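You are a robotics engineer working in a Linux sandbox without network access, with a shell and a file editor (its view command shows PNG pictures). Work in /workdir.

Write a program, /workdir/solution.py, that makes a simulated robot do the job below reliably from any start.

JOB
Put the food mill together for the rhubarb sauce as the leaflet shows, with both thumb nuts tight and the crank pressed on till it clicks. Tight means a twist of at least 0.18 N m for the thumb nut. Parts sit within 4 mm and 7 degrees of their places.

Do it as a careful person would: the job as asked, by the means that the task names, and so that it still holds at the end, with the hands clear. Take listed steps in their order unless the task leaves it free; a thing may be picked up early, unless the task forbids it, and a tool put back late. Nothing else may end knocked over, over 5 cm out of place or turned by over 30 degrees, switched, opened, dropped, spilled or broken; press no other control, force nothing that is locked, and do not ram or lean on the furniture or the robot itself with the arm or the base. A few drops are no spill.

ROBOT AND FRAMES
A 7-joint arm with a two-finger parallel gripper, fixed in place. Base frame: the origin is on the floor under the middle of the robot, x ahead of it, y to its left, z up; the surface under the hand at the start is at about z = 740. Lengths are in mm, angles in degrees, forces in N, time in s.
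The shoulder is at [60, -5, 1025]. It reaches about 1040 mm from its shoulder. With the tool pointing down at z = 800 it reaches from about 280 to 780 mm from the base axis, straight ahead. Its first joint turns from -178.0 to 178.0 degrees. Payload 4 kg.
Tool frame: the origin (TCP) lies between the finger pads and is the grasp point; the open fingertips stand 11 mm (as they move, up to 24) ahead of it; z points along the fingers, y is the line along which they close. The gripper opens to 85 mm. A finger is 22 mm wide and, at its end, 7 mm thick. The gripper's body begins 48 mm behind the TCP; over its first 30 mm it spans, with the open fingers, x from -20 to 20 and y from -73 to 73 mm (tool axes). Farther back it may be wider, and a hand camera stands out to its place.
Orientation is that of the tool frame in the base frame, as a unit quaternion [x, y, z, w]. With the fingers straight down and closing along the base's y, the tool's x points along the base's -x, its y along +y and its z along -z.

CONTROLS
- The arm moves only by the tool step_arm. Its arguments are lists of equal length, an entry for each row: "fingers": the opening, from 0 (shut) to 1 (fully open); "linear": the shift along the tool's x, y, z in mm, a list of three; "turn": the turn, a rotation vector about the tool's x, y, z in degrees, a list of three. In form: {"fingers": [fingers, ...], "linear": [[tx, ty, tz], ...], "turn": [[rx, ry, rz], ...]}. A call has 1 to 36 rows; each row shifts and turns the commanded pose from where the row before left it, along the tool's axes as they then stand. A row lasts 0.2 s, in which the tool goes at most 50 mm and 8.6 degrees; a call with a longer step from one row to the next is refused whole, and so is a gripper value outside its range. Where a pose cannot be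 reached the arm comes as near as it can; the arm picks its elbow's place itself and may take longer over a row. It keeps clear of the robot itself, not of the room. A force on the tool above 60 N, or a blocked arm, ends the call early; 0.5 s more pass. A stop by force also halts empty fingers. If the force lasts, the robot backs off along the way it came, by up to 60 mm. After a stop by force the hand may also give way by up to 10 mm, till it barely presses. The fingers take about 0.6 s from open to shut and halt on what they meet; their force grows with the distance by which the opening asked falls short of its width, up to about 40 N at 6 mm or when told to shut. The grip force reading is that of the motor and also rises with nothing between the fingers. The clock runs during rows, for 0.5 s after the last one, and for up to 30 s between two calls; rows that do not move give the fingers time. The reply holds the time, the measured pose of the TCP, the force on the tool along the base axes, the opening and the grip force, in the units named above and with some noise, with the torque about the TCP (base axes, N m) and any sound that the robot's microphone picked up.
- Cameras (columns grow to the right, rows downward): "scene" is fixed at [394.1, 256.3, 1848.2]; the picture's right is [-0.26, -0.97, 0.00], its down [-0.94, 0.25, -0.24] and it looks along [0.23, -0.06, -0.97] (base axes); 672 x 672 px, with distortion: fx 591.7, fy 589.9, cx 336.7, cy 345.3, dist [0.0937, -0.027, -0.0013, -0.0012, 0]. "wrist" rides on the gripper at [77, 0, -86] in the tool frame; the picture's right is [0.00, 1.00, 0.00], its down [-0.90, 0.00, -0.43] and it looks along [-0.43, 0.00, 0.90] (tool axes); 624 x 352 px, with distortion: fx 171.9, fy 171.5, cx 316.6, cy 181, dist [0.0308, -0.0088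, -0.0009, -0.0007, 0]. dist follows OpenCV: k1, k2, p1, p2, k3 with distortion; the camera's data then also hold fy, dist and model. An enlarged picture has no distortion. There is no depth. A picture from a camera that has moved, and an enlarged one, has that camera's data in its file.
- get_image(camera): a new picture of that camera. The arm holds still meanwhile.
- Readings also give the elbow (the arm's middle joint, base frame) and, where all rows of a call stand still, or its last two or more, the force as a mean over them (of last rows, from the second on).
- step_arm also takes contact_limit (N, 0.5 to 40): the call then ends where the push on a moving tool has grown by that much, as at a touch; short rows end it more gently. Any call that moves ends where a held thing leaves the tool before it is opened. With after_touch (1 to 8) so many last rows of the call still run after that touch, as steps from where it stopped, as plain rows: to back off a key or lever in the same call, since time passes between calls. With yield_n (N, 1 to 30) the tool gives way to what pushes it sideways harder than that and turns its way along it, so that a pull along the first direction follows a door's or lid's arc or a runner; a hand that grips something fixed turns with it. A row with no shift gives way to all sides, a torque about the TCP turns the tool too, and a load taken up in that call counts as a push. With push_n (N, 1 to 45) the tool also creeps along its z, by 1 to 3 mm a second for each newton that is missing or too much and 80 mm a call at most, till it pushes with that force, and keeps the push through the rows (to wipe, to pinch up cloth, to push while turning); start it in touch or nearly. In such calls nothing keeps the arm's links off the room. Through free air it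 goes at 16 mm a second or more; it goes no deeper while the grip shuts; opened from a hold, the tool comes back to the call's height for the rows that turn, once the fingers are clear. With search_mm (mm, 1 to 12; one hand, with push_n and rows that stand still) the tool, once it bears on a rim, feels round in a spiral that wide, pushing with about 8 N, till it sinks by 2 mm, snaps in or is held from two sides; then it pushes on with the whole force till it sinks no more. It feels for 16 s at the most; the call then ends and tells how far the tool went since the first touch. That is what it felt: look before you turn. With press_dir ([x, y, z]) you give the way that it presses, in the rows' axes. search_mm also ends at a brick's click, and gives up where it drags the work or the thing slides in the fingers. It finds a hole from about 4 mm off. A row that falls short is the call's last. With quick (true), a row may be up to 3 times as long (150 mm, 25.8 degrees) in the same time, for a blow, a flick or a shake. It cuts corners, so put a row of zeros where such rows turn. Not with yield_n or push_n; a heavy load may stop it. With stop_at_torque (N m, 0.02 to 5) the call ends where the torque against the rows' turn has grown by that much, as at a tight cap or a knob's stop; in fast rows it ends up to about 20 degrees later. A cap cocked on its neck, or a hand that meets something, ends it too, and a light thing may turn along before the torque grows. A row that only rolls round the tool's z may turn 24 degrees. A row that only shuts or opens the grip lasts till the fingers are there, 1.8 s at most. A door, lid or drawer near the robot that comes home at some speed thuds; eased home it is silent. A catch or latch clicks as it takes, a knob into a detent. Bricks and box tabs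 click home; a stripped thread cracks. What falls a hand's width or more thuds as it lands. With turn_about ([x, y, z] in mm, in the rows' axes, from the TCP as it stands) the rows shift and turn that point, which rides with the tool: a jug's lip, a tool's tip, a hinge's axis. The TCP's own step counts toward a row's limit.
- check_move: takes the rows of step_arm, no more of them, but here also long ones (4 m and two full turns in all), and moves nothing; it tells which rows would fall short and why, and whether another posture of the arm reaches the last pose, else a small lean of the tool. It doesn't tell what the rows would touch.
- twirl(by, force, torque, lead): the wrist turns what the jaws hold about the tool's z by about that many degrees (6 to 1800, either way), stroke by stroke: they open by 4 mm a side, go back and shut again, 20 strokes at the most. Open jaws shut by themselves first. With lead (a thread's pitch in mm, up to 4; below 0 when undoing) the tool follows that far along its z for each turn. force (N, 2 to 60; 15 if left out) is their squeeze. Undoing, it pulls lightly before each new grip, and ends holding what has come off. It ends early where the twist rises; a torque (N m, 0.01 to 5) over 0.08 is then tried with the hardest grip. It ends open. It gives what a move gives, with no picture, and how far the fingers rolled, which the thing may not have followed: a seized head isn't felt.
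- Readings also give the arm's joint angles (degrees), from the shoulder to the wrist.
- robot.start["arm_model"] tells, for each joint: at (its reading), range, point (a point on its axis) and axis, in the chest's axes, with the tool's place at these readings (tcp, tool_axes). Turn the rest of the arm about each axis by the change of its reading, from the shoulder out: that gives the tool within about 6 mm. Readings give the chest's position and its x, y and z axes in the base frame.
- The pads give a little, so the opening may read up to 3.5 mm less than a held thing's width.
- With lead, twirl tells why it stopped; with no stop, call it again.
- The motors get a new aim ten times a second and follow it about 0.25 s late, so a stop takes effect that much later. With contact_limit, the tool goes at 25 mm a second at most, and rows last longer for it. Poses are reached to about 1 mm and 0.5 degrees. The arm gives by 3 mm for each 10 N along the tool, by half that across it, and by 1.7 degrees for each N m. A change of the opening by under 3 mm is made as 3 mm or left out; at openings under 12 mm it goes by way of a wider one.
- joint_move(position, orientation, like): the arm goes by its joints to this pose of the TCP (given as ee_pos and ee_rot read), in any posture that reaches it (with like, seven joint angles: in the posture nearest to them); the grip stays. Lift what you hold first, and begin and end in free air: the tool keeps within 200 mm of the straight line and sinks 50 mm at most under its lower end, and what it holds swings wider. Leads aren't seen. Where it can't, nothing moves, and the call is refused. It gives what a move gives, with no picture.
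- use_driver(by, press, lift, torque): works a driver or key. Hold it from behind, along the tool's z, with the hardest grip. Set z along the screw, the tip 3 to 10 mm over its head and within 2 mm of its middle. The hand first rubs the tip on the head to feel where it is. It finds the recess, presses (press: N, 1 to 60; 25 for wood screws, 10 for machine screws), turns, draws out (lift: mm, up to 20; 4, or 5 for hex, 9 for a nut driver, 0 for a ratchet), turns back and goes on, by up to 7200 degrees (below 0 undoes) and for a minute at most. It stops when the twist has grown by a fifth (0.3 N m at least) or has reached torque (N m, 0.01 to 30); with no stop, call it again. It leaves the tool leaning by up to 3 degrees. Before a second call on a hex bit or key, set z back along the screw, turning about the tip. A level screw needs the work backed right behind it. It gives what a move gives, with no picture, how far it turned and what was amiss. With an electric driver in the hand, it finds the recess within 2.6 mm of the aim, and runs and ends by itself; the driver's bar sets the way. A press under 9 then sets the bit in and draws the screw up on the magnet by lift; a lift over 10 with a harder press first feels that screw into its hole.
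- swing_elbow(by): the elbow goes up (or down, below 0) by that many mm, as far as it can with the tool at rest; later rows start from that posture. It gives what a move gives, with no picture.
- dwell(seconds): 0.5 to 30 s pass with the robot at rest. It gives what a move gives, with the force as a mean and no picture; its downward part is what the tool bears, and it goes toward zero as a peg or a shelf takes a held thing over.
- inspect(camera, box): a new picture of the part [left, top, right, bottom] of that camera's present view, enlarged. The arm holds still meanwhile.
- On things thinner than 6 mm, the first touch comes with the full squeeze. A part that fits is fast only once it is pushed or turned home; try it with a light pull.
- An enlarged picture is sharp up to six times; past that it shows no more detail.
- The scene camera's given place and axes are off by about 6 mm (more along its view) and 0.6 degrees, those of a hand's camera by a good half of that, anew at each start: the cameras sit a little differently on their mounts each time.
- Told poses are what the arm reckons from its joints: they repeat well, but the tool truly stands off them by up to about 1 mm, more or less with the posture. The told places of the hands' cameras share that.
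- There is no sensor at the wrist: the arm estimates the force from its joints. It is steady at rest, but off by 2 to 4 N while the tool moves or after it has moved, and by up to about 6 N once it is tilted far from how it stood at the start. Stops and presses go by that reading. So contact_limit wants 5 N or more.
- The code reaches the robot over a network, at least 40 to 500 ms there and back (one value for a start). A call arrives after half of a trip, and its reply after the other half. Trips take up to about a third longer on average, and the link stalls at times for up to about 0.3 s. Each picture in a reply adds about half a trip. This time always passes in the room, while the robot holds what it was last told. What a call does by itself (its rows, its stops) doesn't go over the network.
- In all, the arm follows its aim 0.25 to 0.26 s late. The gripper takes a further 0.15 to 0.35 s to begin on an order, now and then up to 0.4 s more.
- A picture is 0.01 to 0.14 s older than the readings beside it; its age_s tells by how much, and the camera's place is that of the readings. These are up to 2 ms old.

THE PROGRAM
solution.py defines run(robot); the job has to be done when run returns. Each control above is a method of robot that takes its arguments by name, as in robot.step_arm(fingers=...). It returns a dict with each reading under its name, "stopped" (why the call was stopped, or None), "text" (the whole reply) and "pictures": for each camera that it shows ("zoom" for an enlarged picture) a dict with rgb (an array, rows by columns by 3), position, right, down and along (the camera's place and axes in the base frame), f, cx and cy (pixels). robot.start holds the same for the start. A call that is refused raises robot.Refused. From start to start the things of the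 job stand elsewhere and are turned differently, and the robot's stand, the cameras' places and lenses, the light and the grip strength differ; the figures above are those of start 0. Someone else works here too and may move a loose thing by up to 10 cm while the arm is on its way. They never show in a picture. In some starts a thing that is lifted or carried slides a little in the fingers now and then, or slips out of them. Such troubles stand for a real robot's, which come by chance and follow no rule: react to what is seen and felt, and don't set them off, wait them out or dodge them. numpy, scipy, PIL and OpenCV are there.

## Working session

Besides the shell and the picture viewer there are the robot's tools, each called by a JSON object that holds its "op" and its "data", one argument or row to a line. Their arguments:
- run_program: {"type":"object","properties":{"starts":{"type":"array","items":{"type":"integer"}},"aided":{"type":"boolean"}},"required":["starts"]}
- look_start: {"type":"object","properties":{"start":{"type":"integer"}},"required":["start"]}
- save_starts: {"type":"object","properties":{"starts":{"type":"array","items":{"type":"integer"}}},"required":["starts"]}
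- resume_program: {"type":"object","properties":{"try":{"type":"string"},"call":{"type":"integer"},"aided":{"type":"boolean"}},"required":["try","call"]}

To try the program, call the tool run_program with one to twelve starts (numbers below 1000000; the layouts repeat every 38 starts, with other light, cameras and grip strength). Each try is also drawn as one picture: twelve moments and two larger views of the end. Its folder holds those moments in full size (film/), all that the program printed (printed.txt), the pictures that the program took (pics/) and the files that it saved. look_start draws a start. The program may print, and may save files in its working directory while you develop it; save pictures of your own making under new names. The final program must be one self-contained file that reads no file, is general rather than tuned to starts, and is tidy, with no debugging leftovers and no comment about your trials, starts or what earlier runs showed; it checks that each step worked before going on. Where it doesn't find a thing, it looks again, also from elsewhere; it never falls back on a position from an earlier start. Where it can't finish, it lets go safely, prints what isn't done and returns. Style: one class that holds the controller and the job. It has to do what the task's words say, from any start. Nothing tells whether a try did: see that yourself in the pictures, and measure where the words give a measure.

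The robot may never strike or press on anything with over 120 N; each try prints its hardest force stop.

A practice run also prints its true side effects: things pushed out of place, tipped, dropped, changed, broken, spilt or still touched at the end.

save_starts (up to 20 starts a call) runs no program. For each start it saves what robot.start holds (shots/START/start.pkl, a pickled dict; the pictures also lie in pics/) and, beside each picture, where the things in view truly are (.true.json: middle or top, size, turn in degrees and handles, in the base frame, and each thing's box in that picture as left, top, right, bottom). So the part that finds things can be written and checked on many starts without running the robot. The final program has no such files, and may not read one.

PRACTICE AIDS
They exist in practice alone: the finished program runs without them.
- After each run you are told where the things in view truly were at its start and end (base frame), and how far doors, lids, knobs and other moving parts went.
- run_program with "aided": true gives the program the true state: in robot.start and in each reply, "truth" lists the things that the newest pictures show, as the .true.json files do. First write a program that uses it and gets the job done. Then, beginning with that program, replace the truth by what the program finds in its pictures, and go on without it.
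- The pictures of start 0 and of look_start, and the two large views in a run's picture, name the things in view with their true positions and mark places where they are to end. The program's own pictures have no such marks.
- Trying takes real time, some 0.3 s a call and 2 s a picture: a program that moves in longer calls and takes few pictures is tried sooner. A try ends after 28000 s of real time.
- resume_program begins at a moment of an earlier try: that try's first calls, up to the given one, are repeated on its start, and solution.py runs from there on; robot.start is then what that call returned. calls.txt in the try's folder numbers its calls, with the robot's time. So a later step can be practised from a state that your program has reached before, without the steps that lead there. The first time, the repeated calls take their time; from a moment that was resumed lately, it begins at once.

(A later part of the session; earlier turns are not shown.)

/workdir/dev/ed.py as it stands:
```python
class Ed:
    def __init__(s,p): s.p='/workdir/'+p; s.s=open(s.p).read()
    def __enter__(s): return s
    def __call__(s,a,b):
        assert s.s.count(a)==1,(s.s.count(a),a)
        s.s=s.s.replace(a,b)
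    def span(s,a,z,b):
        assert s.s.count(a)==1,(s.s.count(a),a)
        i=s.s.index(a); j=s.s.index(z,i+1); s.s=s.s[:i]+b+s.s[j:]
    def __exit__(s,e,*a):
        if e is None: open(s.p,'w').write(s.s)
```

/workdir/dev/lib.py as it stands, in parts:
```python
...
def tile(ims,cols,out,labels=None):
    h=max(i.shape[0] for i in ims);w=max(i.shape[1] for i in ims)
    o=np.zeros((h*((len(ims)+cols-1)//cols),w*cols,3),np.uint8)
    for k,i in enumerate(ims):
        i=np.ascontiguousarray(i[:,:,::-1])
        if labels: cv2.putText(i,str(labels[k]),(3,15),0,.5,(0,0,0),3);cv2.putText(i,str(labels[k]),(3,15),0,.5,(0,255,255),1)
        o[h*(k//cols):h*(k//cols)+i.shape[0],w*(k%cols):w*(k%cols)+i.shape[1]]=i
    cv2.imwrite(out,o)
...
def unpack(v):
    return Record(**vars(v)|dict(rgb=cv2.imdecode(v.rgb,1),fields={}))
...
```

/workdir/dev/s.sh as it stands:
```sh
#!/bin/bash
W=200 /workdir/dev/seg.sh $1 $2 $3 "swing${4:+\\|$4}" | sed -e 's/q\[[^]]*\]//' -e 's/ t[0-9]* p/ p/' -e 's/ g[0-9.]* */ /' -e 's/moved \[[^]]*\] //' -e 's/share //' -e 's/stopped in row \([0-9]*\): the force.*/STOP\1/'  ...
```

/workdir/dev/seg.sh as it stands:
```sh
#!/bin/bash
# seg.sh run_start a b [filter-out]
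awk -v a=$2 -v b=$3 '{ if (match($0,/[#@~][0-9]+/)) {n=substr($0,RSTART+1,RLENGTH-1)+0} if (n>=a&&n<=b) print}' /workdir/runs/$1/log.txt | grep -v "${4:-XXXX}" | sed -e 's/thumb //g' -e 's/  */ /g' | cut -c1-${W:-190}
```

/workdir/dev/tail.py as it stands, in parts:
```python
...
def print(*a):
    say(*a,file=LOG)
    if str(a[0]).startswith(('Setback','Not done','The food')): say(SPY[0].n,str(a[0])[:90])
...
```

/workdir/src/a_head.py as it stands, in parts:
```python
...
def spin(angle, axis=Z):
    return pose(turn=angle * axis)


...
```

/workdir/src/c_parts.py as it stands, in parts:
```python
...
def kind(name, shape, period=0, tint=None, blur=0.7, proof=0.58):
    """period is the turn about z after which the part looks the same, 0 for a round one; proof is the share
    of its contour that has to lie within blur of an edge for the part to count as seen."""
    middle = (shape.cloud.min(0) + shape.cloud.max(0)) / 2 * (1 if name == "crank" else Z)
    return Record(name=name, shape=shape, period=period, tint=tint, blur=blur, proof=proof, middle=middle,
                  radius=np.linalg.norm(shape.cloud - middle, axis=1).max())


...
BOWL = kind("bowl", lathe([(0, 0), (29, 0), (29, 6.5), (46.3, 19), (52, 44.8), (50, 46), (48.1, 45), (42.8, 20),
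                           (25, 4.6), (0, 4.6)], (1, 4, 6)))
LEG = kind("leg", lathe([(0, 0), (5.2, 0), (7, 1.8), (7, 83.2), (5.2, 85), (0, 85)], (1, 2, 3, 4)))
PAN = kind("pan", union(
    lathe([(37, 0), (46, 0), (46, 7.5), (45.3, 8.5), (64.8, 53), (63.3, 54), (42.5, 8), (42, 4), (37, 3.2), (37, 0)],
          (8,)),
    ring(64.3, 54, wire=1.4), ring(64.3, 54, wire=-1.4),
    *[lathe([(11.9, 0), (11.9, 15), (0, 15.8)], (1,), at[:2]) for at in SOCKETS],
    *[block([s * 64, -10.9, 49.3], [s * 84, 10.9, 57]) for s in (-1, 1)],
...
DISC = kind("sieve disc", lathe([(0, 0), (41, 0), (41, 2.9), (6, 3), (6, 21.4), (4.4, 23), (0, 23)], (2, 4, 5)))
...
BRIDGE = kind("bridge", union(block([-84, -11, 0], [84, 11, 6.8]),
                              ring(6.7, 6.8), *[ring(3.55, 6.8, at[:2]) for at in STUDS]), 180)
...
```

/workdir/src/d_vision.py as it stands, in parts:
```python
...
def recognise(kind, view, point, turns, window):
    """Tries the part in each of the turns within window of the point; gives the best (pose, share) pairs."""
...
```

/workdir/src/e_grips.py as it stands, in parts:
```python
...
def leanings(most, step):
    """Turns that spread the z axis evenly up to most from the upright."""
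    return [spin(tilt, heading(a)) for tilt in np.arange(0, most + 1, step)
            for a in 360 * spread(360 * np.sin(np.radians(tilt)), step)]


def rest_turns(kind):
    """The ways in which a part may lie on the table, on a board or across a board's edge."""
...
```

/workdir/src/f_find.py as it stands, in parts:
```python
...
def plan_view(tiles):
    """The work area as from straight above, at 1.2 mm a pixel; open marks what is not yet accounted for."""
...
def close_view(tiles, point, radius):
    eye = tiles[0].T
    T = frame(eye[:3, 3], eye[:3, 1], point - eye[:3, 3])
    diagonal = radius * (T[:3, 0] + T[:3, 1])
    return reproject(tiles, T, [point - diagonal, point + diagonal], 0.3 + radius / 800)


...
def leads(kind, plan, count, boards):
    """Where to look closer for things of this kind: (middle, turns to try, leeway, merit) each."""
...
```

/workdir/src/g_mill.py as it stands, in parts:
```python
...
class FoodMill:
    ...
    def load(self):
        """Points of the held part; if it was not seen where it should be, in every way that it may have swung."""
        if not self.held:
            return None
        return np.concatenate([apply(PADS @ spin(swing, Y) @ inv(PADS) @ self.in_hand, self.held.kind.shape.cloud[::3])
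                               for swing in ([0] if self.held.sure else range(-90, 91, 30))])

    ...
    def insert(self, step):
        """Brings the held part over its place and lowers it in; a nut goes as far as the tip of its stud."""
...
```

```bash
cd /workdir && grep -n "survey\|measure pan\|Setback" runs/029_start100/log.txt | cut -c1-330 | head -24; cat dev/lib.py; cat src/d_vision.py | sed -n 100,246p
```

```text
2:@17 survey leaflet 0.85 [815 276] t1; board 0.90 [613 -98] t0; board 0.58 [621 439] t0; stand 0.86 [554 192] t1; bowl 0.91 [523 557] t0; disc 0.65 [654 -67] t6; bridge 0.89 [ 738 -101] t1; paddle 1.20 [489 -25] t1; leg 0.73 [571 360] t0; leg 0.72 [520 360] t0; leg 0.69 [621 359] t0; crank 1.10 [ 551 -249] t1; spring 0.97 [579 
24:@66 survey leaflet 0.83 [794 281] t1; board 0.84 [609 -86] t0; board 0.62 [612 454] t0; stand 0.86 [544 202] t0; bowl 0.94 [509 562] t0; disc 0.82 [643 -58] t1; bridge 0.89 [729 -90] t0; paddle 1.19 [481 -15] t0; leg 0.81 [556 364] t0; leg 0.80 [606 363] t0; leg 0.80 [506 364] t0; crank 1.11 [ 542 -240] t2; spring 0.96 [568 -
162:@253 survey stand 0.86 [544 201] t0; leaflet 0.83 [794 281] t1; board 0.84 [608 -86] t0; board 0.67 [612 454] t0; disc 0.82 [643 -58] t1; bridge 0.88 [729 -90] t0; paddle 1.17 [481 -15] t0; crank 1.12 [ 542 -240] t1; spring 0.96 [568 -17] t3; nut 1.31 [ 628 -177] t1; nut 1.31 [ 559 -176] t1;
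165:@268 survey stand 0.86 [544 201] t0; leaflet 0.83 [794 281] t1; board 0.84 [608 -86] t0; board 0.67 [612 454] t0; disc 0.82 [643 -58] t1; bridge 0.88 [729 -90] t0; paddle 1.17 [481 -15] t0; crank 1.12 [ 542 -240] t1; spring 0.96 [568 -17] t3; nut 1.31 [ 628 -177] t1; nut 1.31 [ 559 -176] t1;
167:@285 survey stand 0.86 [544 201] t0; leaflet 0.83 [794 281] t1; board 0.84 [608 -86] t0; board 0.67 [612 454] t0; disc 0.82 [643 -58] t1; bridge 0.88 [729 -90] t0; paddle 1.17 [481 -15] t0; crank 1.12 [ 542 -240] t1; spring 0.96 [568 -17] t3; nut 1.31 [ 628 -177] t1; nut 1.31 [ 559 -176] t1;
170:@303 survey stand 0.86 [544 201] t0; leaflet 0.83 [794 281] t1; board 0.84 [608 -86] t0; board 0.67 [612 454] t0; disc 0.82 [643 -58] t1; bridge 0.88 [729 -90] t0; paddle 1.17 [481 -15] t0; crank 1.12 [ 542 -240] t1; spring 0.96 [568 -17] t3; nut 1.31 [ 628 -177] t1; nut 1.31 [ 559 -176] t1;
172:@315 survey stand 0.86 [544 201] t0; leaflet 0.83 [794 281] t1; board 0.84 [608 -86] t0; board 0.67 [612 454] t0; disc 0.82 [643 -58] t1; bridge 0.88 [729 -90] t0; paddle 1.17 [481 -15] t0; crank 1.12 [ 542 -240] t1; spring 0.96 [568 -17] t3; nut 1.31 [ 628 -177] t1; nut 1.31 [ 559 -176] t1;
173:Setback: the pan is nowhere to be seen
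182:@342 survey stand 0.86 [544 201] t0; leaflet 0.83 [794 281] t1; board 0.85 [608 -86] t0; board 0.67 [612 454] t0; disc 0.81 [643 -58] t1; bridge 0.89 [729 -90] t0; paddle 1.18 [481 -16] t0; crank 1.11 [ 542 -240] t1; spring 0.96 [568 -17] t4; nut 1.31 [ 559 -176] t3; nut 1.30 [ 628 -177] t1;
185:@357 survey stand 0.86 [544 201] t0; leaflet 0.83 [794 281] t1; board 0.85 [608 -86] t0; board 0.67 [612 454] t0; disc 0.81 [643 -58] t1; bridge 0.89 [729 -90] t0; paddle 1.18 [481 -16] t0; crank 1.11 [ 542 -240] t1; spring 0.96 [568 -17] t4; nut 1.31 [ 559 -176] t3; nut 1.30 [ 628 -177] t1;
187:@374 survey stand 0.86 [544 201] t0; leaflet 0.83 [794 281] t1; board 0.85 [608 -86] t0; board 0.67 [612 454] t0; disc 0.81 [643 -58] t1; bridge 0.89 [729 -90] t0; paddle 1.18 [481 -16] t0; crank 1.11 [ 542 -240] t1; spring 0.96 [568 -17] t4; nut 1.31 [ 559 -176] t3; nut 1.30 [ 628 -177] t1;
190:@392 survey stand 0.86 [544 201] t0; leaflet 0.83 [794 281] t1; board 0.85 [608 -86] t0; board 0.67 [612 454] t0; disc 0.81 [643 -58] t1; bridge 0.89 [729 -90] t0; paddle 1.18 [481 -16] t0; crank 1.11 [ 542 -240] t1; spring 0.96 [568 -17] t4; nut 1.31 [ 559 -176] t3; nut 1.30 [ 628 -177] t1;
192:@404 survey stand 0.86 [544 201] t0; leaflet 0.83 [794 281] t1; board 0.85 [608 -86] t0; board 0.67 [612 454] t0; disc 0.81 [643 -58] t1; bridge 0.89 [729 -90] t0; paddle 1.18 [481 -16] t0; crank 1.11 [ 542 -240] t1; spring 0.96 [568 -17] t4; nut 1.31 [ 559 -176] t3; nut 1.30 [ 628 -177] t1;
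193:Setback: the pan is nowhere to be seen
202:@431 survey stand 0.86 [544 201] t0; leaflet 0.83 [794 281] t1; board 0.84 [609 -86] t0; board 0.67 [612 454] t0; disc 0.70 [641 -59] t6; bridge 0.89 [729 -90] t0; paddle 1.21 [481 -16] t0; crank 1.10 [ 542 -240] t2; spring 0.95 [568 -17] t5; nut 1.31 [ 559 -176] t1; nut 1.31 [ 628 -177] t1;
205:@446 survey stand 0.86 [544 201] t0; leaflet 0.83 [794 281] t1; board 0.84 [609 -86] t0; board 0.67 [612 454] t0; disc 0.70 [641 -59] t6; bridge 0.89 [729 -90] t0; paddle 1.21 [481 -16] t0; crank 1.10 [ 542 -240] t2; spring 0.95 [568 -17] t5; nut 1.31 [ 559 -176] t1; nut 1.31 [ 628 -177] t1;
207:@463 survey stand 0.86 [544 201] t0; leaflet 0.83 [794 281] t1; board 0.84 [609 -86] t0; board 0.67 [612 454] t0; disc 0.70 [641 -59] t6; bridge 0.89 [729 -90] t0; paddle 1.21 [481 -16] t0; crank 1.10 [ 542 -240] t2; spring 0.95 [568 -17] t5; nut 1.31 [ 559 -176] t1; nut 1.31 [ 628 -177] t1;
210:@481 survey stand 0.86 [544 201] t0; leaflet 0.83 [794 281] t1; board 0.84 [609 -86] t0; board 0.67 [612 454] t0; disc 0.70 [641 -59] t6; bridge 0.89 [729 -90] t0; paddle 1.21 [481 -16] t0; crank 1.10 [ 542 -240] t2; spring 0.95 [568 -17] t5; nut 1.31 [ 559 -176] t1; nut 1.31 [ 628 -177] t1;
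212:@493 survey stand 0.86 [544 201] t0; leaflet 0.83 [794 281] t1; board 0.84 [609 -86] t0; board 0.67 [612 454] t0; disc 0.70 [641 -59] t6; bridge 0.89 [729 -90] t0; paddle 1.21 [481 -16] t0; crank 1.10 [ 542 -240] t2; spring 0.95 [568 -17] t5; nut 1.31 [ 559 -176] t1; nut 1.31 [ 628 -177] t1;
213:Setback: the pan is nowhere to be seen
222:@520 survey stand 0.86 [544 201] t0; leaflet 0.83 [794 281] t1; board 0.84 [608 -86] t0; board 0.67 [612 454] t0; disc 0.70 [641 -59] t5; bridge 0.89 [729 -90] t0; paddle 1.18 [481 -15] t0; crank 1.12 [ 542 -240] t2; spring 0.94 [568 -17] t2; nut 1.31 [ 628 -177] t2; nut 1.31 [ 559 -176] t2;
225:@535 survey stand 0.86 [544 201] t0; leaflet 0.83 [794 281] t1; board 0.84 [608 -86] t0; board 0.67 [612 454] t0; disc 0.70 [641 -59] t5; bridge 0.89 [729 -90] t0; paddle 1.18 [481 -15] t0; crank 1.12 [ 542 -240] t2; spring 0.94 [568 -17] t2; nut 1.31 [ 628 -177] t2; nut 1.31 [ 559 -176] t2;
227:@552 survey stand 0.86 [544 201] t0; leaflet 0.83 [794 281] t1; board 0.84 [608 -86] t0; board 0.67 [612 454] t0; disc 0.70 [641 -59] t5; bridge 0.89 [729 -90] t0; paddle 1.18 [481 -15] t0; crank 1.12 [ 542 -240] t2; spring 0.94 [568 -17] t2; nut 1.31 [ 628 -177] t2; nut 1.31 [ 559 -176] t2;
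230:@570 survey stand 0.86 [544 201] t0; leaflet 0.83 [794 281] t1; board 0.84 [608 -86] t0; board 0.67 [612 454] t0; disc 0.70 [641 -59] t5; bridge 0.89 [729 -90] t0; paddle 1.18 [481 -15] t0; crank 1.12 [ 542 -240] t2; spring 0.94 [568 -17] t2; nut 1.31 [ 628 -177] t2; nut 1.31 [ 559 -176] t2;
import glob,pickle,json,sys,time
for _f in sorted(glob.glob('/workdir/src/*.py')): exec(compile(open(_f).read(),_f,'exec'))
np.set_printoptions(suppress=True,precision=2,linewidth=200)
def tile(ims,cols,out,labels=None):
    h=max(i.shape[0] for i in ims);w=max(i.shape[1] for i in ims)
    o=np.zeros((h*((len(ims)+cols-1)//cols),w*cols,3),np.uint8)
    for k,i in enumerate(ims):
        i=np.ascontiguousarray(i[:,:,::-1])
        if labels: cv2.putText(i,str(labels[k]),(3,15),0,.5,(0,0,0),3);cv2.putText(i,str(labels[k]),(3,15),0,.5,(0,255,255),1)
        o[h*(k//cols):h*(k//cols)+i.shape[0],w*(k%cols):w*(k%cols)+i.shape[1]]=i
    cv2.imwrite(out,o)
def mkview(pic,cam,mounts=None):
    T=pose(pic['position']); T[:3,:3]=np.c_[pic['right'],pic['down'],pic['along']]
    T=frame(T[:3,3],T[:3,1],T[:3,2])
    if mounts: T=T@mounts[cam]
    return Record(rgb=pic['rgb'],T=T,f=pic['f'],centre=np.array([pic['cx'],pic['cy']]),fields={},others=[],camera=cam,doubt=.3 if cam=='wrist' else 2)
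def overlay(v,shape,T,sc=1,crop=None,others=None):
    im=cv2.resize(v.rgb,None,fx=sc,fy=sc,interpolation=cv2.INTER_CUBIC)
    _,px,_=outline_in(v,shape,T,v.others if others is None else others); px=(px+.5)*sc-.5
    for u in np.round(px).astype(int):
        if 0<=u[0]<im.shape[1]-1 and 0<=u[1]<im.shape[0]-1:
            im[u[1],u[0]]=(0,255,0)
            if sc>1.2: cv2.circle(im,(int(u[0]),int(u[1])),1,(0,255,0),-1)
    if crop and len(px):
        lo=np.maximum(px.min(0)-crop,0).astype(int);hi=np.maximum((px.max(0)+crop).astype(int),lo+5); im=im[lo[1]:hi[1],lo[0]:hi[0]]
    return im
KINDS={k.name:k for k in (STAND,BOWL,LEG,PAN,DISC,PADDLE,SPRING,BRIDGE,NUT,CRANK,PARTS_BOARD,PAN_BOARD,LEAFLET)}
def loadm(f):
    s=FoodMill.__new__(FoodMill); d=pickle.load(open('/workdir/runs/'+f,'rb')); vars(s).update(d)
    for t in s.things: t.kind=KINDS[t.kind]
    s.held=s.things[d['held'][0]] if d['held'] else None
    return s
def survey_data(f):
    d=pickle.load(open(f,'rb')); tiles=[mkview(p|dict(rgb=cv2.imdecode(p['rgb'],1)),'scene') for p in d['tiles']]
    names={t['name'] for t in d['truth']}
    return tiles,d['truth']+[t for t in d['start']['truth'] if t['name'] not in names]
def unpack(v):
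    return Record(**vars(v)|dict(rgb=cv2.imdecode(v.rgb,1),fields={}))
def loadfit(f):
    name,T0,T,tool,views,truth=pickle.load(open(f,'rb'))
    return KINDS[name],T0,T,tool,[unpack(v) for v in views],truth
                points = apply(T, points)
                error = ((points + shifts[i] - views[i].T[:3, 3]) * planes).sum(1)
                J = np.zeros((len(points), len(state)))
                J[:, :3] = planes @ axes[:3, :3]
                J[:, 3:6] = np.radians(np.cross(points - apply(axes, state[:3]), planes) @ axes[:3, :3])
                J[:, 6 + 3 * i:9 + 3 * i] = planes
                w = weight / (1 + (error / width) ** 2) ** 2 / 0.4 ** 2
                A += J.T @ (J * w[:, None])
                b -= J.T @ (w * error)
            state += np.linalg.solve(A, b)
            T = axes @ pose(state[:3], state[3:6]) @ inv(axes) @ prior
    support = np.concatenate([match_edges(v, kind, shifted(T, s), kind.blur)[3] for v, s in zip(views, shifts)])
    return T, float(support.sum() / max(len(support), 25))


def best_fit(fits):
    return max(fits, key=lambda pair: pair[1])


def favouring_first(fits, margin):
    return max(fits, key=lambda pair: pair[1] + margin * (pair is fits[0]))


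def distinct(kind, fits, count, apart=(3, 10)):
    """The best of the (pose, share) pairs, leaving out those that repeat a better one."""
    kept = []
    for T, share in sorted(fits, key=lambda pair: -pair[1]):
        if len(kept) < count and all(max(np.divide(mismatch(kind, T, other), apart)) > 1 for other, _ in kept):
            kept.append((T, share))
    return kept


def mismatch(kind, A, B):
    """The distance and the angle between two poses of a part, its symmetry allowed for."""
    D = inv(B) @ A
    tilt = min(tilt_of(D), 180 - tilt_of(D)) if kind is LEG or kind is SPRING else tilt_of(D)
    twist = wrap(bearing(with_axis(D, Z)[:3, 0]), kind.period) if kind.period else 0
    return norm(apply(D, kind.middle) - kind.middle), float(np.hypot(tilt, twist))


def shrunk(view, image, scale):
    """A smaller copy of the view with this image, and maps of its edges in twelve directions."""
    image = cv2.resize(image, None, fx=scale, fy=scale, interpolation=cv2.INTER_AREA)
    field = edge_field(image, np.float32 if image.ndim == 2 else None)
    maps = (edge_response(field, np.float32(np.pi * k / 6)) for k in range(12))
    maps = [cv2.GaussianBlur(cv2.dilate(np.uint8(255 * m / (m + 0.05)), np.ones((3, 3))), (0, 0), 0.9) for m in maps]
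    return Record(T=view.T, f=view.f * scale, centre=(view.centre + 0.5) * scale - 0.5, rgb=image, maps=np.array(maps))


def stencil(view, kind, T, count):
    """Up to count points of the contour: where they are, their pixels and the edge map that each belongs in."""
    points, pixels, normals = (a[::len(a) // count + 1] for a in outline_in(view, kind.shape, T))
    return apply(T, points), pixels, np.round(np.arctan2(normals[:, 1], normals[:, 0]) * 12 / np.pi).astype(int) % 12


def slide(kind, view, poses, n):
    """Slides the contour in each pose by up to n pixels over the edge maps; gives the best (pose, score) of each."""
    windows = sliding_window_view(np.pad(view.maps, ((0, 0), (n, n), (n, n))), (2 * n + 1,) * 2, (1, 2))
    trials = []
    for T in poses:
        _, pixels, bins = stencil(view, kind, T, 160)
        keep = in_picture(view, pixels, 0)
        u, v = np.round(pixels[keep]).astype(int).T
        score = windows[bins[keep], v, u].sum(0, dtype=np.uint16)
        row, column = np.unravel_index(score.argmax(), score.shape)
        point = apply(T, kind.middle)
        middle = on_level(view, project(view, point) + [column - n, row - n], point[2])
        trials.append((shifted(T, middle - point), score.max() / 255 / (len(pixels) + 8)))
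    return trials


def recognise(kind, view, point, turns, window):
    """Tries the part in each of the turns within window of the point; gives the best (pose, share) pairs."""
    grain = 0.35 + kind.radius / 110
    small = shrunk(view, kind.tint(view.rgb) if kind.tint else view.rgb, pixel_size(view, point) / grain)
    trials = slide(kind, small, [shifted(turn @ pose(-kind.middle), point) for turn in turns], int(window / grain))
    slack = (5, 5, 2) + ((8, 8, 8) if max(map(tilt_of, turns)) > 1 else (0.3, 0.3, 8))
    best = sorted(trials, key=lambda pair: -pair[1])[:80]
    return distinct(kind, [fit(kind, T, [view], slack) for T, _ in distinct(kind, best, 10)], 5)


def sight_disc(view, point, window):
    """The (pose, share) of the sieve disc in the view of a camera whose own place is not yet well known."""
    ray = unit(point - view.T[:3, 3])
    guesses = [T for depth in (-11, 0, 11)
               for T, _ in recognise(DISC, view, point + depth * ray, rest_turns(DISC), window)[:2]]
    return best_fit(fit(DISC, T, [view], (10, 10, 10, 8, 8, 1), (5, 3, 2, 1.2, 0.8)) for T in guesses)


def sieve_holes(view, T):
    """The pixels of the sieve's holes in a view, and where they lie on the disc if its pose is T."""
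    per_mm = 1 / pixel_size(view, T[:3, 3])
    grey = np.log(view.rgb.astype(np.float32).mean(2) + 15)
    depth = cv2.morphologyEx(grey, cv2.MORPH_BLACKHAT, np.ones((int(3.6 * per_mm) | 1,) * 2))
    dark = depth > np.maximum(0.25, 0.55 * cv2.dilate(depth, np.ones((int(3 * per_mm) | 1,) * 2)))
    _, _, stats, pixels = cv2.connectedComponentsWithStats(dark.astype(np.uint8))
    local = Record(T=inv(T) @ view.T, f=view.f, centre=view.centre)
    area = stats[:, 4] / (np.pi * (1.2 * per_mm) ** 2 * unit(local.T[:3, 3])[2])
    places = on_level(local, pixels, 3)[:, :2]
    keep = (area > 0.4) & (area < 1.5) & (np.linalg.norm(places, axis=1) < 40)
    return pixels[keep], places[keep]


def calibrate(views, T):
    """A correction for each camera's mount, from views of the sieve disc near T and the pose that each shows."""
    sightings, T = [], with_axis(T, np.median([P[:3, 2] for _, P in views], axis=0))
    for view, P in sorted(views, key=lambda pair: -len(sieve_holes(*pair)[0])):
        P = fit(DISC, pose(P[:3, 3], rotvec(T)), [view], (5, 5, 10, 1, 1, 0.01))[0]
        pixels, places = sieve_holes(view, P)
        if len(places) < 100:
            continue
        trials = [places - shift for shift in itertools.product(np.arange(-3, 3.1, 0.25), repeat=2)]
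        places = max(trials, key=lambda p: np.cos((np.linalg.norm(p, axis=1) - 13) * np.pi / 2).sum())
        tree = cKDTree(places)
        yaws = np.arange(0, 360, 0.5) if not sightings else sightings[0].yaw + np.arange(-3, 3, 0.25)
        yaw = max(yaws, key=lambda a: np.exp(-tree.query(apply(spin(a), SIEVE_HOLES)[:, :2])[0] ** 2).sum())
        holes = expected = apply(spin(yaw), SIEVE_HOLES)[:, :2]
        for limit in (1.5, 1.0, 0.5, 0.3):
            miss, index = tree.query(expected)
            near = miss < limit
            if near.sum() < 0.7 * len(places):
                break
            expected = cv2.perspectiveTransform(holes[None], cv2.findHomography(holes[near], places[index[near]])[0])[0]
        else:
            sightings.append(Record(view=view, yaw=yaw, holes=SIEVE_HOLES[near], pixels=pixels[index[near]]))
    if sum(s.view.camera == "wrist" for s in sightings) < 4:
        return None

    def unpack(x):
        disc, wrist, scene = (pose(*part) for part in x[:18].reshape(3, 2, 3))
        return T @ spin(sightings[0].yaw) @ disc, {"wrist": wrist, "scene": scene}

    def underside(x):
        return apply(unpack(x)[0], DISC.shape.cloud)[:, 2].min()

    def errors(x, *levels):
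        disc, mounts = unpack(x)
        out = [x[6:18] / np.repeat([4, 0.4, 7, 0.6], 3), x[18:] / 0.25, (underside(x) - np.array(levels)) / 0.5]
        for s, shift in zip(sightings, x[18:].reshape(-1, 3)):
            eye = Record(T=s.view.T @ mounts[s.view.camera], f=s.view.f, centre=s.view.centre)
            out.append(((project(eye, apply(disc, s.holes) + shift) - s.pixels) / 0.4).ravel())
        return np.concatenate(out)

    rough = least_squares(errors, np.zeros(18 + 3 * len(sightings))).x
    rests_on = [level for level in (TABLE, BOARD) if abs(underside(rough) - level) < 3.5]
    result = least_squares(errors, rough, args=rests_on)
    return unpack(result.x)[1] if np.abs(result.x[18:]).max() < 1.2 and result.fun.std() < 2 else None
```

```bash
cd /workdir && ls runs/029_start100/v | grep -i "pan\|tiles" | head -20; ls runs/029_start100/film; cat dev/surveytest.py
```

```text
0017_tiles.pkl
0066_tiles.pkl
0253_tiles.pkl
0268_tiles.pkl
0285_tiles.pkl
0303_tiles.pkl
0315_tiles.pkl
0342_tiles.pkl
0357_tiles.pkl
0374_tiles.pkl
0392_tiles.pkl
0404_tiles.pkl
0431_tiles.pkl
0446_tiles.pkl
0463_tiles.pkl
0481_tiles.pkl
0493_tiles.pkl
0520_tiles.pkl
0535_tiles.pkl
0552_tiles.pkl
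00_0s.png
01_39s.png
02_65s.png
03_114s.png
04_143s.png
05_183s.png
06_229s.png
07_286s.png
08_358s.png
09_528s.png
10_668s.png
11_835s.png
__name__='x'; exec(open('/workdir/dev/nutset.py').read())
for name,f,st,tr in nutset():
    if sys.argv[1:] and name.split('start')[1] not in sys.argv[1:]: continue
    s=loadm(st); tiles=[unpack(v) for v in pickle.load(open(f,'rb'))]
    s.park=lambda:0; s.tiles=lambda c:tiles; s.refuted=[]; s.things=[]; s.reply=dict(s.reply,ee_pos=[40,340,1060]); s.survey()
    out=[]
    for t in tr:
        k=[k for k in KINDS.values() if t['name'].endswith(k.name) and k.radius<150]
        if not k: continue
        k=k[0]; c=[(norm((apply(x.T,k.middle)-t['centre'])[:2]),x) for x in s.things if x.kind is k]
        d,x=min(c,key=lambda p:p[0],default=(999,None))
        if d>(14 if k is PAN else 8): out.append(f'MISS {k.name} {d:.0f}')
        elif k is NUT: out.append(f'{x.merit:.2f}')
        elif not x.sure and k is not SPRING: out.append(f'unsure {k.name} {x.merit:.2f}')
    print(name[4:],*out,end=' | ',flush=True)
```

```bash
cd /workdir && cat > dev/t1.py <<'E'
exec(open('/workdir/dev/lib.py').read())
ims=[]
for f in ('0066','0303'):
    tiles=[unpack(v) for v in pickle.load(open(f'runs/029_start100/v/{f}_tiles.pkl','rb'))]
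    plan=plan_view(tiles)
    print(f)
    for point,turns,window,merit in leads(PAN,plan,1,[]):
        v=close_view(tiles,point,PAN.radius+window+8)
        T,sh=recognise(PAN,v,point,turns,window)[0]
        print(point,sh)
    v=close_view(tiles,np.array([692,604,780.]),130)
    ims.append(v.rgb)
tile(ims,2,'/tmp/a.png')
E
python3 dev/t1.py; grep -n "pan" runs/029_start100/printed.txt | head; grep "truth new" runs/029_start100/log.txt | head
```

```text
0066
[506.9 534.9 784. ] 0.1963680296646645
[1112.9  214.9  784. ] 0.12011230088798232
[676.9 594.9 784. ] 0.34674597745601077
0303
[680.9 594.9 784. ] 0.3638215938872328
[558.9 198.9 784. ] 0.1832083488272372
[532.9 206.9 784. ] 0.2173212726505534
1:315 Setback: the pan is nowhere to be seen
2:404 Setback: the pan is nowhere to be seen
3:493 Setback: the pan is nowhere to be seen
4:582 Setback: the pan is nowhere to be seen
5:671 Setback: the pan is nowhere to be seen
6:760 Setback: the pan is nowhere to be seen
7:764 Not done: pan, sieve disc, paddle, spring, bridge, thumb nut, thumb nut, crank
  ~24 truth new mill parts board [608.0, -88.0, 750.0] -92.0 0
  ~24 truth new food mill leaflet [895.0, 283.0, 873.0] -90.0 0
  ~112 truth new sauce bowl [545.0, 200.0, 775.0] -174.0 0
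  ~150 truth new mill leg [480.0, 174.0, 794.0] 1.0 0
  ~188 truth new mill leg [600.0, 156.0, 794.0] -15.0 0
  ~224 truth new mill leg [555.0, 270.0, 794.0] 6.0 0
```

View /tmp/a.png

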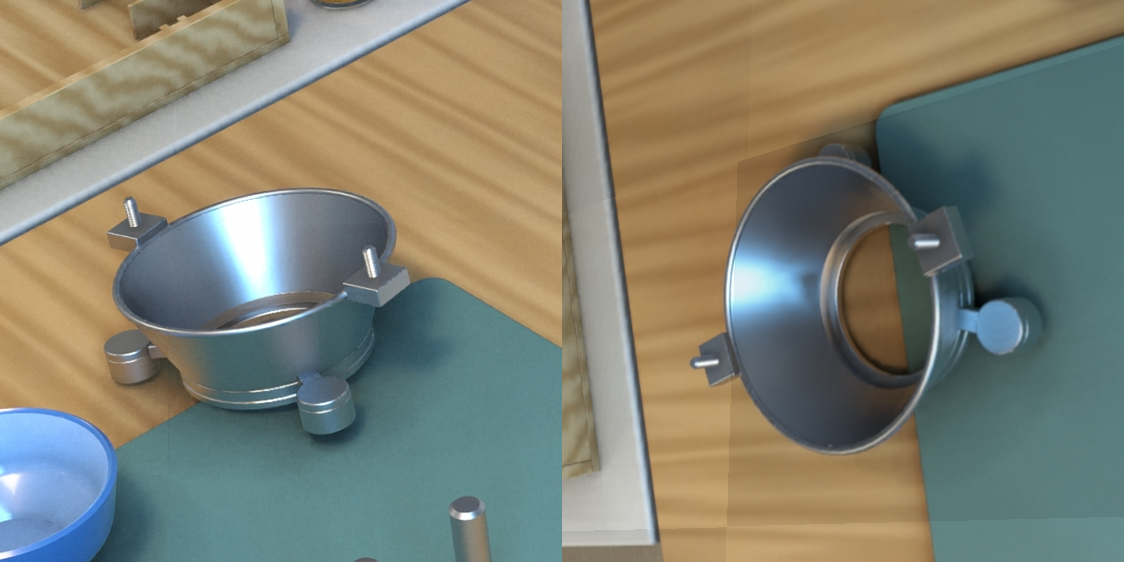

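```bash
cd /workdir && python3 - <<'E'
import sys; sys.path.insert(0,'/workdir/dev')
from ed import Ed
with Ed('src/e_grips.py') as e:
    e("""    if kind is DISC:
        return leanings(16, 4)
    return [spin(yaw) for yaw in np.arange(0, kind.period or 1, 2)]""",
"""    if kind is DISC or kind is BOWL:
        return leanings(16, 4)
    if kind is PAN:
        return [lean @ spin(yaw) for lean in leanings(10, 5) for yaw in range(0, 360, 3)]
    if kind is BRIDGE:
        return [spin(yaw) @ spin(pitch, Y) @ spin(roll, X) for yaw in range(0, 180, 2)
                for pitch in (-6, -3, 0, 3, 6) for roll in (-15, 0, 15)]
    return [spin(yaw) for yaw in range(0, kind.period, 2)]""")
with Ed('src/f_find.py') as e:
    e("turns if yaws or kind is LEG else rest_turns(kind), 10, 0","turns if kind.radius > 150 or kind is LEG else rest_turns(kind), 10, 0")
E
time python3 dev/t1.py; cat dev/nutset.py; ls runs | wc -l
```

```text
0066
[506.9 534.9 784. ] 0.20153676391298334
[1112.9  214.9  784. ] 0.13735831051707859
[676.9 594.9 784. ] 0.68238695455738
0303
[680.9 594.9 784. ] 0.5951949762387639
[558.9 198.9 784. ] 0.2376327988154428
[532.9 206.9 784. ] 0.22157336902092475
exec(open('/workdir/dev/lib.py').read())
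import re,os
def nutset():
    """(name, tiles file, state file, true nuts) of the first calibrated survey of each start"""
    out={}
    for d in sorted(glob.glob('/workdir/runs/0*_start*')):
        s=int(d.split('start')[1]); st=sorted(glob.glob(d+'/state_*.pkl'),key=lambda f:int(f.split('_')[-1][:-4]))
        if not st: continue
        n=int(st[0].split('_')[-1][:-4]); tl=[f for f in sorted(glob.glob(d+'/v/*_tiles.pkl')) if int(os.path.basename(f)[:4])<=n]
        if n>200 or len(tl)<2: continue
        tr=json.load(open(glob.glob(f'/workdir/shots/{s%38}/pics/*scene*.true.json')[0])); tr=tr if isinstance(tr,list) else tr['things']
        out[s]=(d.split('/')[-1],tl[-1],st[0].split('runs/')[1],tr)
    return [out[s] for s in sorted(out)]
if __name__=='__main__':
    ims=[];labs=[]
    for name,f,st,tr in nutset():
        tiles=[unpack(v) for v in pickle.load(open(f,'rb'))]
        for t in tr:
            if 'nut' in t['name']:
                ims.append(cv2.resize(close_view(tiles,np.array(t['centre'],float),32).rgb,(100,100),interpolation=cv2.INTER_AREA)); labs.append(name.split('start')[1])
    print(len(ims)); tile(ims,12,'/workdir/t.png',labs)
77
real	0m21.333s
user	0m20.556s
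sys	0m0.290s
```

```bash
cd /workdir && (time python3 dev/surveytest.py 76 77 78 79 80 81 82 83 84 85 86 87 88 89 90 91 92 93 94 95 96 97 98 99 101 102 103) > /tmp/st.txt 2>&1 &
cd /workdir; dev/s.sh 029_start99 468 500; echo; dev/s.sh 029_start59 520 580
```

```text
@476 mill bridge 0.81 at [665.9 156.2 885.5] tilt 0.0 yaw -22.4 err [-0.1 0.2 -0.5] ttilt 0 tyaw 157
@477 hold nut 0.84 at [597.5 185. 925.3] tilt 0.3 yaw -82.3 err [-0.5 0. -0.7] ttilt 0 tyaw 31
 ih [ 0.07 0.03 0.09 -0.12 0.13 -0.06] pitch 5 bite 6 lean 5
 #478 insert p[595.5,184.3,938.9] F[-0.5,0.9,0.4] w23.5 
 #479 insert p[596.2,184.6,928.5] F[-0.6,-0.2,0.2] w23.5 cont=8
 #480 catch_stud p[596.9,184.2,927.2] F[1.2,2.2,0.2] w23.5 
 #481 catch_stud p[596.7,184.4,927.0] F[-0.7,0.9,3.1] w23.5 
 #482 catch_stud p[596.9,184.2,926.1] F[0.5,-0.2,2.6] w23.5 
 #483 catch_stud p[597.1,184.4,926.1] F[0.9,0.9,-0.9] w23.5 
 #484 catch_stud p[596.6,183.6,925.1] F[1.6,1.6,0.7] w23.5 
 #485 catch_stud p[596.9,183.7,925.5] F[-0.4,1.8,3.6] w23.5 
 #486 catch_stud p[596.9,184.5,925.6] F[-3.0,1.3,3.8] w23.5 
 #487 catch_stud p[595.6,184.3,925.5] F[-1.3,0.5,3.5] w23.5 
@488 hold nut 0.80 at [597.2 184.5 904.8] tilt 0.1 yaw -82.5 err [-1.8 -0.5 -1.2] ttilt 6 tyaw 29
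 ih [ 0.07 0.03 0.43 -0.12 0.15 -0.04] pitch 5 bite 6 lean 5
@489 aside pan 0.77 at [663.5 154.8 859.2] tilt 0.0 yaw 160.3 err [ 0.4 0.3 -1.8] ttilt 0 tyaw 160
 #490 twist p[597.0,185.0,925.2] F[-0.2,0.7,4.2] w23.5 
 #491 set_fingers p[597.1,185.7,924.1] F[0.6,1.4,0.5] w36.8 
 #492 twist p[595.6,183.0,923.7] F[0.2,0.7,0.8] w36.8 
 #493 rise p[595.8,184.1,956.3] F[-1.2,0.7,1.5] w36.8 
 ~496 truth new nut [601.0, 179.0, 900.0] -34.0 39
@499 measure nut 0.49 at [600.4 184. 909.1] tilt 12.3 yaw -82.9 err [-0.6 5. 9.1] ttilt 39 tyaw -34
@499 measure nut 0.90 at [600.3 179.4 900.3] tilt 39.7 yaw 4.6 err [-0.7 0.4 0.3] ttilt 39 tyaw -34

@525 mill bridge 0.67 at [623.5 287. 886. ] tilt 0.0 yaw 56.4 err [0.5 0. 0. ] ttilt 0 tyaw -124
@526 hold nut 0.80 at [663.9 348.7 926. ] tilt 0.1 yaw -18.7 err [-0.1 0.7 1. ] ttilt 0 tyaw 4
 ih [ 0.29 0.03 -0.94 -0.09 -0.1 0.3 ] pitch 10 bite 6 lean 10
 #527 insert p[663.4,345.8,939.0] F[0.1,0.4,-1.2] w23.5 
 #528 insert p[663.4,346.0,927.3] F[-0.6,-0.1,-1.1] w23.5 cont=8
 #529 catch_stud p[664.8,345.3,927.2] F[-1.0,1.3,-0.8] w23.5 
 #530 catch_stud p[664.4,346.1,925.6] F[-1.6,1.0,0.5] w23.5 
 #531 catch_stud p[664.8,345.5,924.9] F[-1.3,1.3,-0.7] w23.5 
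 #532 catch_stud p[664.6,345.4,924.9] F[-1.2,0.3,0.4] w23.5 
 #533 catch_stud p[664.2,345.6,923.2] F[-2.7,1.1,-1.0] w23.5 
 #534 catch_stud p[664.2,345.7,923.2] F[-2.0,0.6,-0.2] w23.5 
 #535 catch_stud p[664.5,345.8,923.1] F[-2.2,0.7,2.6] w23.5 
 #536 catch_stud p[663.5,345.7,922.8] F[-1.3,0.8,2.8] w23.5 
@537 hold nut 0.78 at [664.3 348.4 905.9] tilt 0.2 yaw -18.6 err [0.3 1.4 2.9] ttilt 0 tyaw 4
 ih [ 0.29 0.03 -0.94 -0.09 -0.1 0.3 ] pitch 10 bite 6 lean 10
Setback: the nut did not o in
 #538 rise p[663.3,345.5,954.4] F[-1.5,0.1,-0.9] w23.5 
== begin 9 nut call 538 rt 1069 cpu 76
@548 measure bridge 0.70 at [622.6 286. 885.6] tilt 0.0 yaw 55.3 err [ 0.6 -0. -0.4] ttilt 0 tyaw -125
@548 measure paddle 0.92 at [622.9 286.8 877.5] tilt 0.0 yaw 56.4 err [-0.1 -0.2 0.5] ttilt 0 tyaw -124
@552 mill bridge 0.67 at [621.3 285.5 885. ] tilt 0.0 yaw 55.4 err [-0.7 -0.5 -1. ] ttilt 0 tyaw -125
@553 hold nut 0.61 at [665.3 346.7 926.6] tilt 0.2 yaw -49.6 err [1.3 0.7 1.6] ttilt 4 tyaw -27
 ih [ 0.29 0.02 -2.07 -0.09 -0.11 0.3 ] pitch 10 bite 6 lean 10
 #554 insert p[661.5,345.0,937.4] F[-1.8,0.6,-1.0] w23.5 
 #555 insert p[661.4,344.6,926.2] F[-1.2,-0.6,-0.7] w23.5 cont=8
 #556 catch_stud p[662.3,344.8,925.7] F[0.0,-0.4,0.4] w23.5 
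 #557 catch_stud p[662.5,344.0,924.6] F[-0.6,0.5,0.1] w24.0 
 #558 catch_stud p[662.0,344.6,923.9] F[-1.5,0.9,-0.4] w24.0 
 #559 catch_stud p[662.3,344.5,923.1] F[-1.5,0.3,-0.3] w24.0 
 #560 catch_stud p[662.1,344.4,922.5] F[-1.7,-0.9,0.0] w24.0 
 #561 catch_stud p[662.0,344.1,921.7] F[-2.1,-2.2,-0.8] w24.0 
 #562 catch_stud p[662.1,343.3,920.8] F[-2.3,-1.4,-1.3] w24.0 
 #563 catch_stud p[662.5,343.4,919.8] F[-1.9,-0.7,-1.2] w24.0 
 #564 catch_stud p[662.3,343.5,918.8] F[-2.4,0.0,-0.2] w23.5 
 #565 catch_stud p[662.3,343.6,918.5] F[-1.6,1.0,-1.4] w23.5 
 #566 catch_stud p[662.1,343.7,917.3] F[-1.6,1.5,-1.8] w23.5 
Setback: the nut did not o in
 #567 rise p[662.4,343.1,950.0] F[-1.6,0.2,-3.2] w23.5 
== begin 9 nut call 567 rt 1150 cpu 78
 ~573 truth new mill pan [616.0, 302.0, 864.0] 55.0 6
 ~573 truth new sieve disc [624.0, 297.0, 844.0] 89.0 6
 ~573 truth new mill paddle [624.0, 302.0, 881.0] -97.0 6
 ~573 truth new mill spring [624.0, 302.0, 874.0] -136.0 6
 ~573 truth new mill bridge [624.0, 301.0, 890.0] -125.0 6
@573 hold nut 0.82 at [448.9 596.2 795. ] tilt 0.1 yaw -0.1 err [-0.1 1.2 1. ] ttilt 4 tyaw 22
 ih [ 0.29 0.02 -2.09 -0.09 -0.12 0.3 ] pitch 10 bite 6 lean 10
 #574 set_down p[448.8,593.3,779.0] F[0.2,1.0,-0.5] w23.5 cont=7
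 #575 set_down p[449.1,593.4,775.4] F[-1.0,-1.1,3.4] w23.5 cont=7
 #576 set_fingers p[448.9,593.5,773.3] F[-0.3,0.2,0.1] w36.7 
 #577 rise p[449.0,592.9,805.1] F[-0.2,0.7,-0.4] w36.7 
 ~580 truth new nut [449.0, 595.0, 756.0] 23.0 0
```

```bash
cd /workdir && cat dev/helix.py; python3 dev/helix.py 029; python3 dev/helix.py 028
```

```text
import re,glob,sys
for f in sorted(glob.glob(f'runs/{sys.argv[1]}_start*/log.txt')):
    seq=[];prev=None
    for l in open(f):
        m=re.match(r'  #(\d+) (\w+) t\d+ p\[(.*?)\] F\[(.*?)\]',l)
        if not m: continue
        z,F=float(m[3].split(',')[2]),float(m[4].split(',')[2])
        if m[2]=='catch_stud':
            if not seq: seq=[prev]
            seq.append((z,F))
        else:
            if seq: print(f[14:-8],m[1],' '.join(f'{a-seq[-1][0]:.1f}/{b-seq[0][1]:.0f}' for a,b in seq).replace('-0.0','0').replace('0.0','0').replace('/-0','/0'),'|',m[2][:5],f'{z-seq[-1][0]:.1f}/{F-seq[0][1]:.0f}')
            seq=[];prev=(z,F)
101 489 5.3/0 4.9/-1 4.1/-1 3.1/-1 1.7/-1 0.2/-3 -0.1/1 -0.2/3 0/3 | twist 0.0/1
101 693 2.5/0 1.7/-1 1.5/0 0.5/-1 0.2/2 0.1/4 0/4 | twist 0.0/2
102 492 3.9/0 3.3/1 2.6/0 2.0/0 0.9/-1 0.2/0 0/2 -0.1/2 -0.2/4 0/3 | twist -0.4/4
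102 639 3.7/0 3.8/0 2.3/0 1.1/-1 0.3/-3 0.1/0 0/3 0/3 | twist -0.3/3
103 544 5.7/0 4.8/-2 3.5/1 2.7/-2 1.2/-4 0.7/-3 0.5/0 0/2 0.1/1 0/0 | twist -0.5/2
103 763 4.8/0 3.3/0 2.7/-1 1.9/-2 0.6/-1 0.3/-2 0.3/1 0.2/1 0.2/2 0/2 | twist -0.2/3
115 481 5.3/0 4.3/0 3.5/-1 3.0/0 2.0/0 0.4/-1 0.2/1 0.1/2 0/2 | twist -0.1/4
115 634 3.7/0 3.1/-2 1.9/-3 0.4/-3 0/-2 0/1 0/2 | twist -0.3/-2
116 517 5.8/0 5.3/-1 4.6/0 3.8/0 2.7/0 1.3/-1 0.8/0 0.2/-1 0.1/3 -0.2/3 0/4 | twist -0.2/4
116 719 5.4/0 4.7/1 3.4/0 3.4/2 3.2/1 2.4/1 1.0/0 0.4/1 0.3/2 0.1/3 0/5 0/6 | twist 0.1/4
59 538 4.5/0 4.4/0 2.8/2 2.1/0 2.1/2 0.4/0 0.4/1 0.3/4 0/4 | rise 31.6/0
59 567 8.9/0 8.4/1 7.3/1 6.6/0 5.8/0 5.2/1 4.4/0 3.5/-1 2.5/0 1.5/0 1.2/-1 0/-1 | rise 32.7/-2
65 598 4.8/0 4.3/0 3.0/-1 2.7/0 2.0/0 0.3/-4 0.2/0 0.1/2 0/2 | twist -0.3/-0
65 761 0.9/0 -0.2/9 -0.1/2 -0.1/3 -0.1/4 0/4 | twist -0.3/3
96 498 4.6/0 3.1/2 2.7/-1 1.7/-2 1.8/1 0.9/-1 -0.2/1 -0.2/1 -0.3/2 0/3 | rise 31.2/-0
96 580 5.7/0 5.6/-1 5.2/-1 4.2/-2 3.3/-1 3.1/0 2.5/0 1.1/-1 0.7/-2 0.7/-2 0.3/-1 0.2/4 0/2 0/2 | twist -0.1/1
96 727 5.6/0 4.5/0 3.5/1 2.3/0 1.9/-1 1.6/2 0.4/-2 0/3 0/3 0/3 | rise 30.6/1
96 798 5.2/0 4.0/0 3.7/0 2.7/-1 1.5/0 0.4/-2 0.4/0 0.2/2 0/1 | twist -0.4/2
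97 482 3.9/0 4.2/0 2.8/0 1.7/0 0.9/0 0/1 -0.1/2 -0.3/4 0/4 | twist -1.4/1
97 632 5.2/0 4.1/0 4.5/0 3.4/0 2.7/-1 1.3/-1 0.5/-1 0.7/-1 0.1/1 0/2 0/3 0/3 | twist -0.5/4
98 514 4.4/0 3.9/1 2.8/0 2.1/0 1.3/0 0.4/0 0.2/3 0.2/5 0/5 | twist -0.2/2
98 716 4.9/0 4.4/-2 4.1/-2 2.6/-2 2.4/-2 0.8/-1 0/-2 0/0 0/3 0/3 | twist -0.2/2
99 490 3.0/0 1.7/0 1.5/3 0.6/2 0.6/-1 -0.4/0 0/3 0.1/4 0/3 | twist -0.3/4
99 646 5.3/0 4.8/-1 3.8/-2 2.3/-2 1.2/-1 1.3/-2 0.7/1 0.6/3 0.3/2 0/2 | rise 38.5/-1
114 502 4.2/0 2.8/-2 2.1/-3 1.5/-2 1.7/-2 0/-3 0.1/-3 0/-2 0/0 0/1 0/1 | twist -0.3/3
114 751 3.0/0 3.5/-2 1.4/-1 1.1/-1 0.3/-1 0.3/2 0.2/3 0/3 | twist -0.4/1
119 558 4.2/0 3.5/1 3.2/-1 1.7/0 -0.1/0 -0.3/0 -0.4/3 -0.5/3 0/3 | twist -0.3/2
119 708 4.8/0 5.1/0 3.3/2 3.3/1 2.7/2 0.3/0 0.2/2 0.2/4 0/4 | twist -0.1/6
23 496 4.8/0 4.3/1 4.2/1 2.5/1 1.3/1 0.5/0 0.2/1 0.2/4 0/3 | twist -0.2/2
23 641 3.0/0 2.6/0 1.7/0 0.3/-2 0.6/0 -0.1/1 0/0 | twist -0.4/1
27 539 2.0/0 0.1/-3 0.1/-1 0/-2 -0.1/2 0/2 | twist -0.4/1
27 731 2.8/0 2.0/0 1.2/-2 -0.1/-3 -0.2/-2 -0.3/2 0/1 | twist -0.3/2
58 642 4.7/0 4.2/0 3.8/-1 2.8/0 1.6/-1 1.1/0 0.6/1 0.4/1 0.2/1 0.2/2 0/2 | twist -0.7/2
58 858 5.2/0 4.8/0 3.3/-1 2.9/0 1.3/-1 -0.1/-3 0.2/-1 0.1/3 0/2 | twist -0.5/2
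59 544 5.1/0 3.8/-1 3.2/-2 3.1/-2 1.3/-3 0.7/-1 0/0 0/2 0/4 0/4 | twist -0.4/2
59 694 5.7/0 5.6/1 4.5/0 3.8/-1 2.9/0 2.2/0 1.0/-1 0.3/-2 0.3/-1 0/1 0/2 0/3 0/3 | twist -0.3/4
60 515 4.1/0 4.1/-1 2.4/1 0.1/-2 0.5/-2 0.2/-1 0/0 0/3 0/3 | twist -0.2/0
60 682 4.5/0 4.0/-1 2.9/-2 2.4/-1 1.2/-1 0.1/-1 0/2 -0.1/4 0/4 | twist -0.3/1
61 486 5.3/0 4.3/0 3.0/0 2.3/0 0.4/-1 0.2/0 0.1/0 0/3 0/3 | twist -0.2/4
61 652 3.8/0 3.3/0 3.2/0 2.4/1 1.4/0 0.7/0 0.3/0 0.2/0 0.1/2 0.1/2 0.1/4 0/3 | twist -0.2/4
62 475 4.3/0 4.1/-2 3.0/-2 1.4/-2 0.6/-4 0.1/-2 -0.1/0 0/3 0/3 | twist -0.3/2
62 622 4.6/0 3.5/0 3.4/0 2.2/1 0.8/-2 0.3/0 0.1/2 0.1/3 0/3 | twist -0.4/3
63 480 5.8/0 5.7/-2 4.3/-2 3.8/-2 1.9/-3 1.4/-2 0.4/-2 0/0 0/2 0/2 | twist -0.4/-0
63 632 4.6/0 4.8/2 4.3/1 3.8/1 2.6/1 2.1/0 1.9/-1 0.9/1 0.8/0 0.3/1 0.1/3 0/4 | twist -0.1/4
64 488 4.4/0 3.8/-1 2.9/-2 3.3/-1 2.3/1 1.4/-2 0.9/-2 0.2/0 0.2/0 0.2/0 0/3 0/3 | twist -0.3/2
64 646 4.3/0 3.6/-1 3.1/0 0.6/-3 0/-2 0/-2 0.1/3 0/2 | rise 31.8/-0
64 720 5.2/0 4.2/-1 3.9/0 2.0/0 0.5/-2 0.4/0 0.3/2 0/0 | twist -0.1/1
65 545 7.2/0 6.0/-1 5.3/0 4.9/-2 3.9/-1 2.9/-1 1.8/-1 0.7/0 0.2/-1 0.1/0 0/2 0/2 0/2 | twist 0.0/3
65 620 4.0/0 3.2/-2 2.9/-1 1.4/-2 0.1/-1 0.4/0 0.1/2 0/2 | twist -0.2/2
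```

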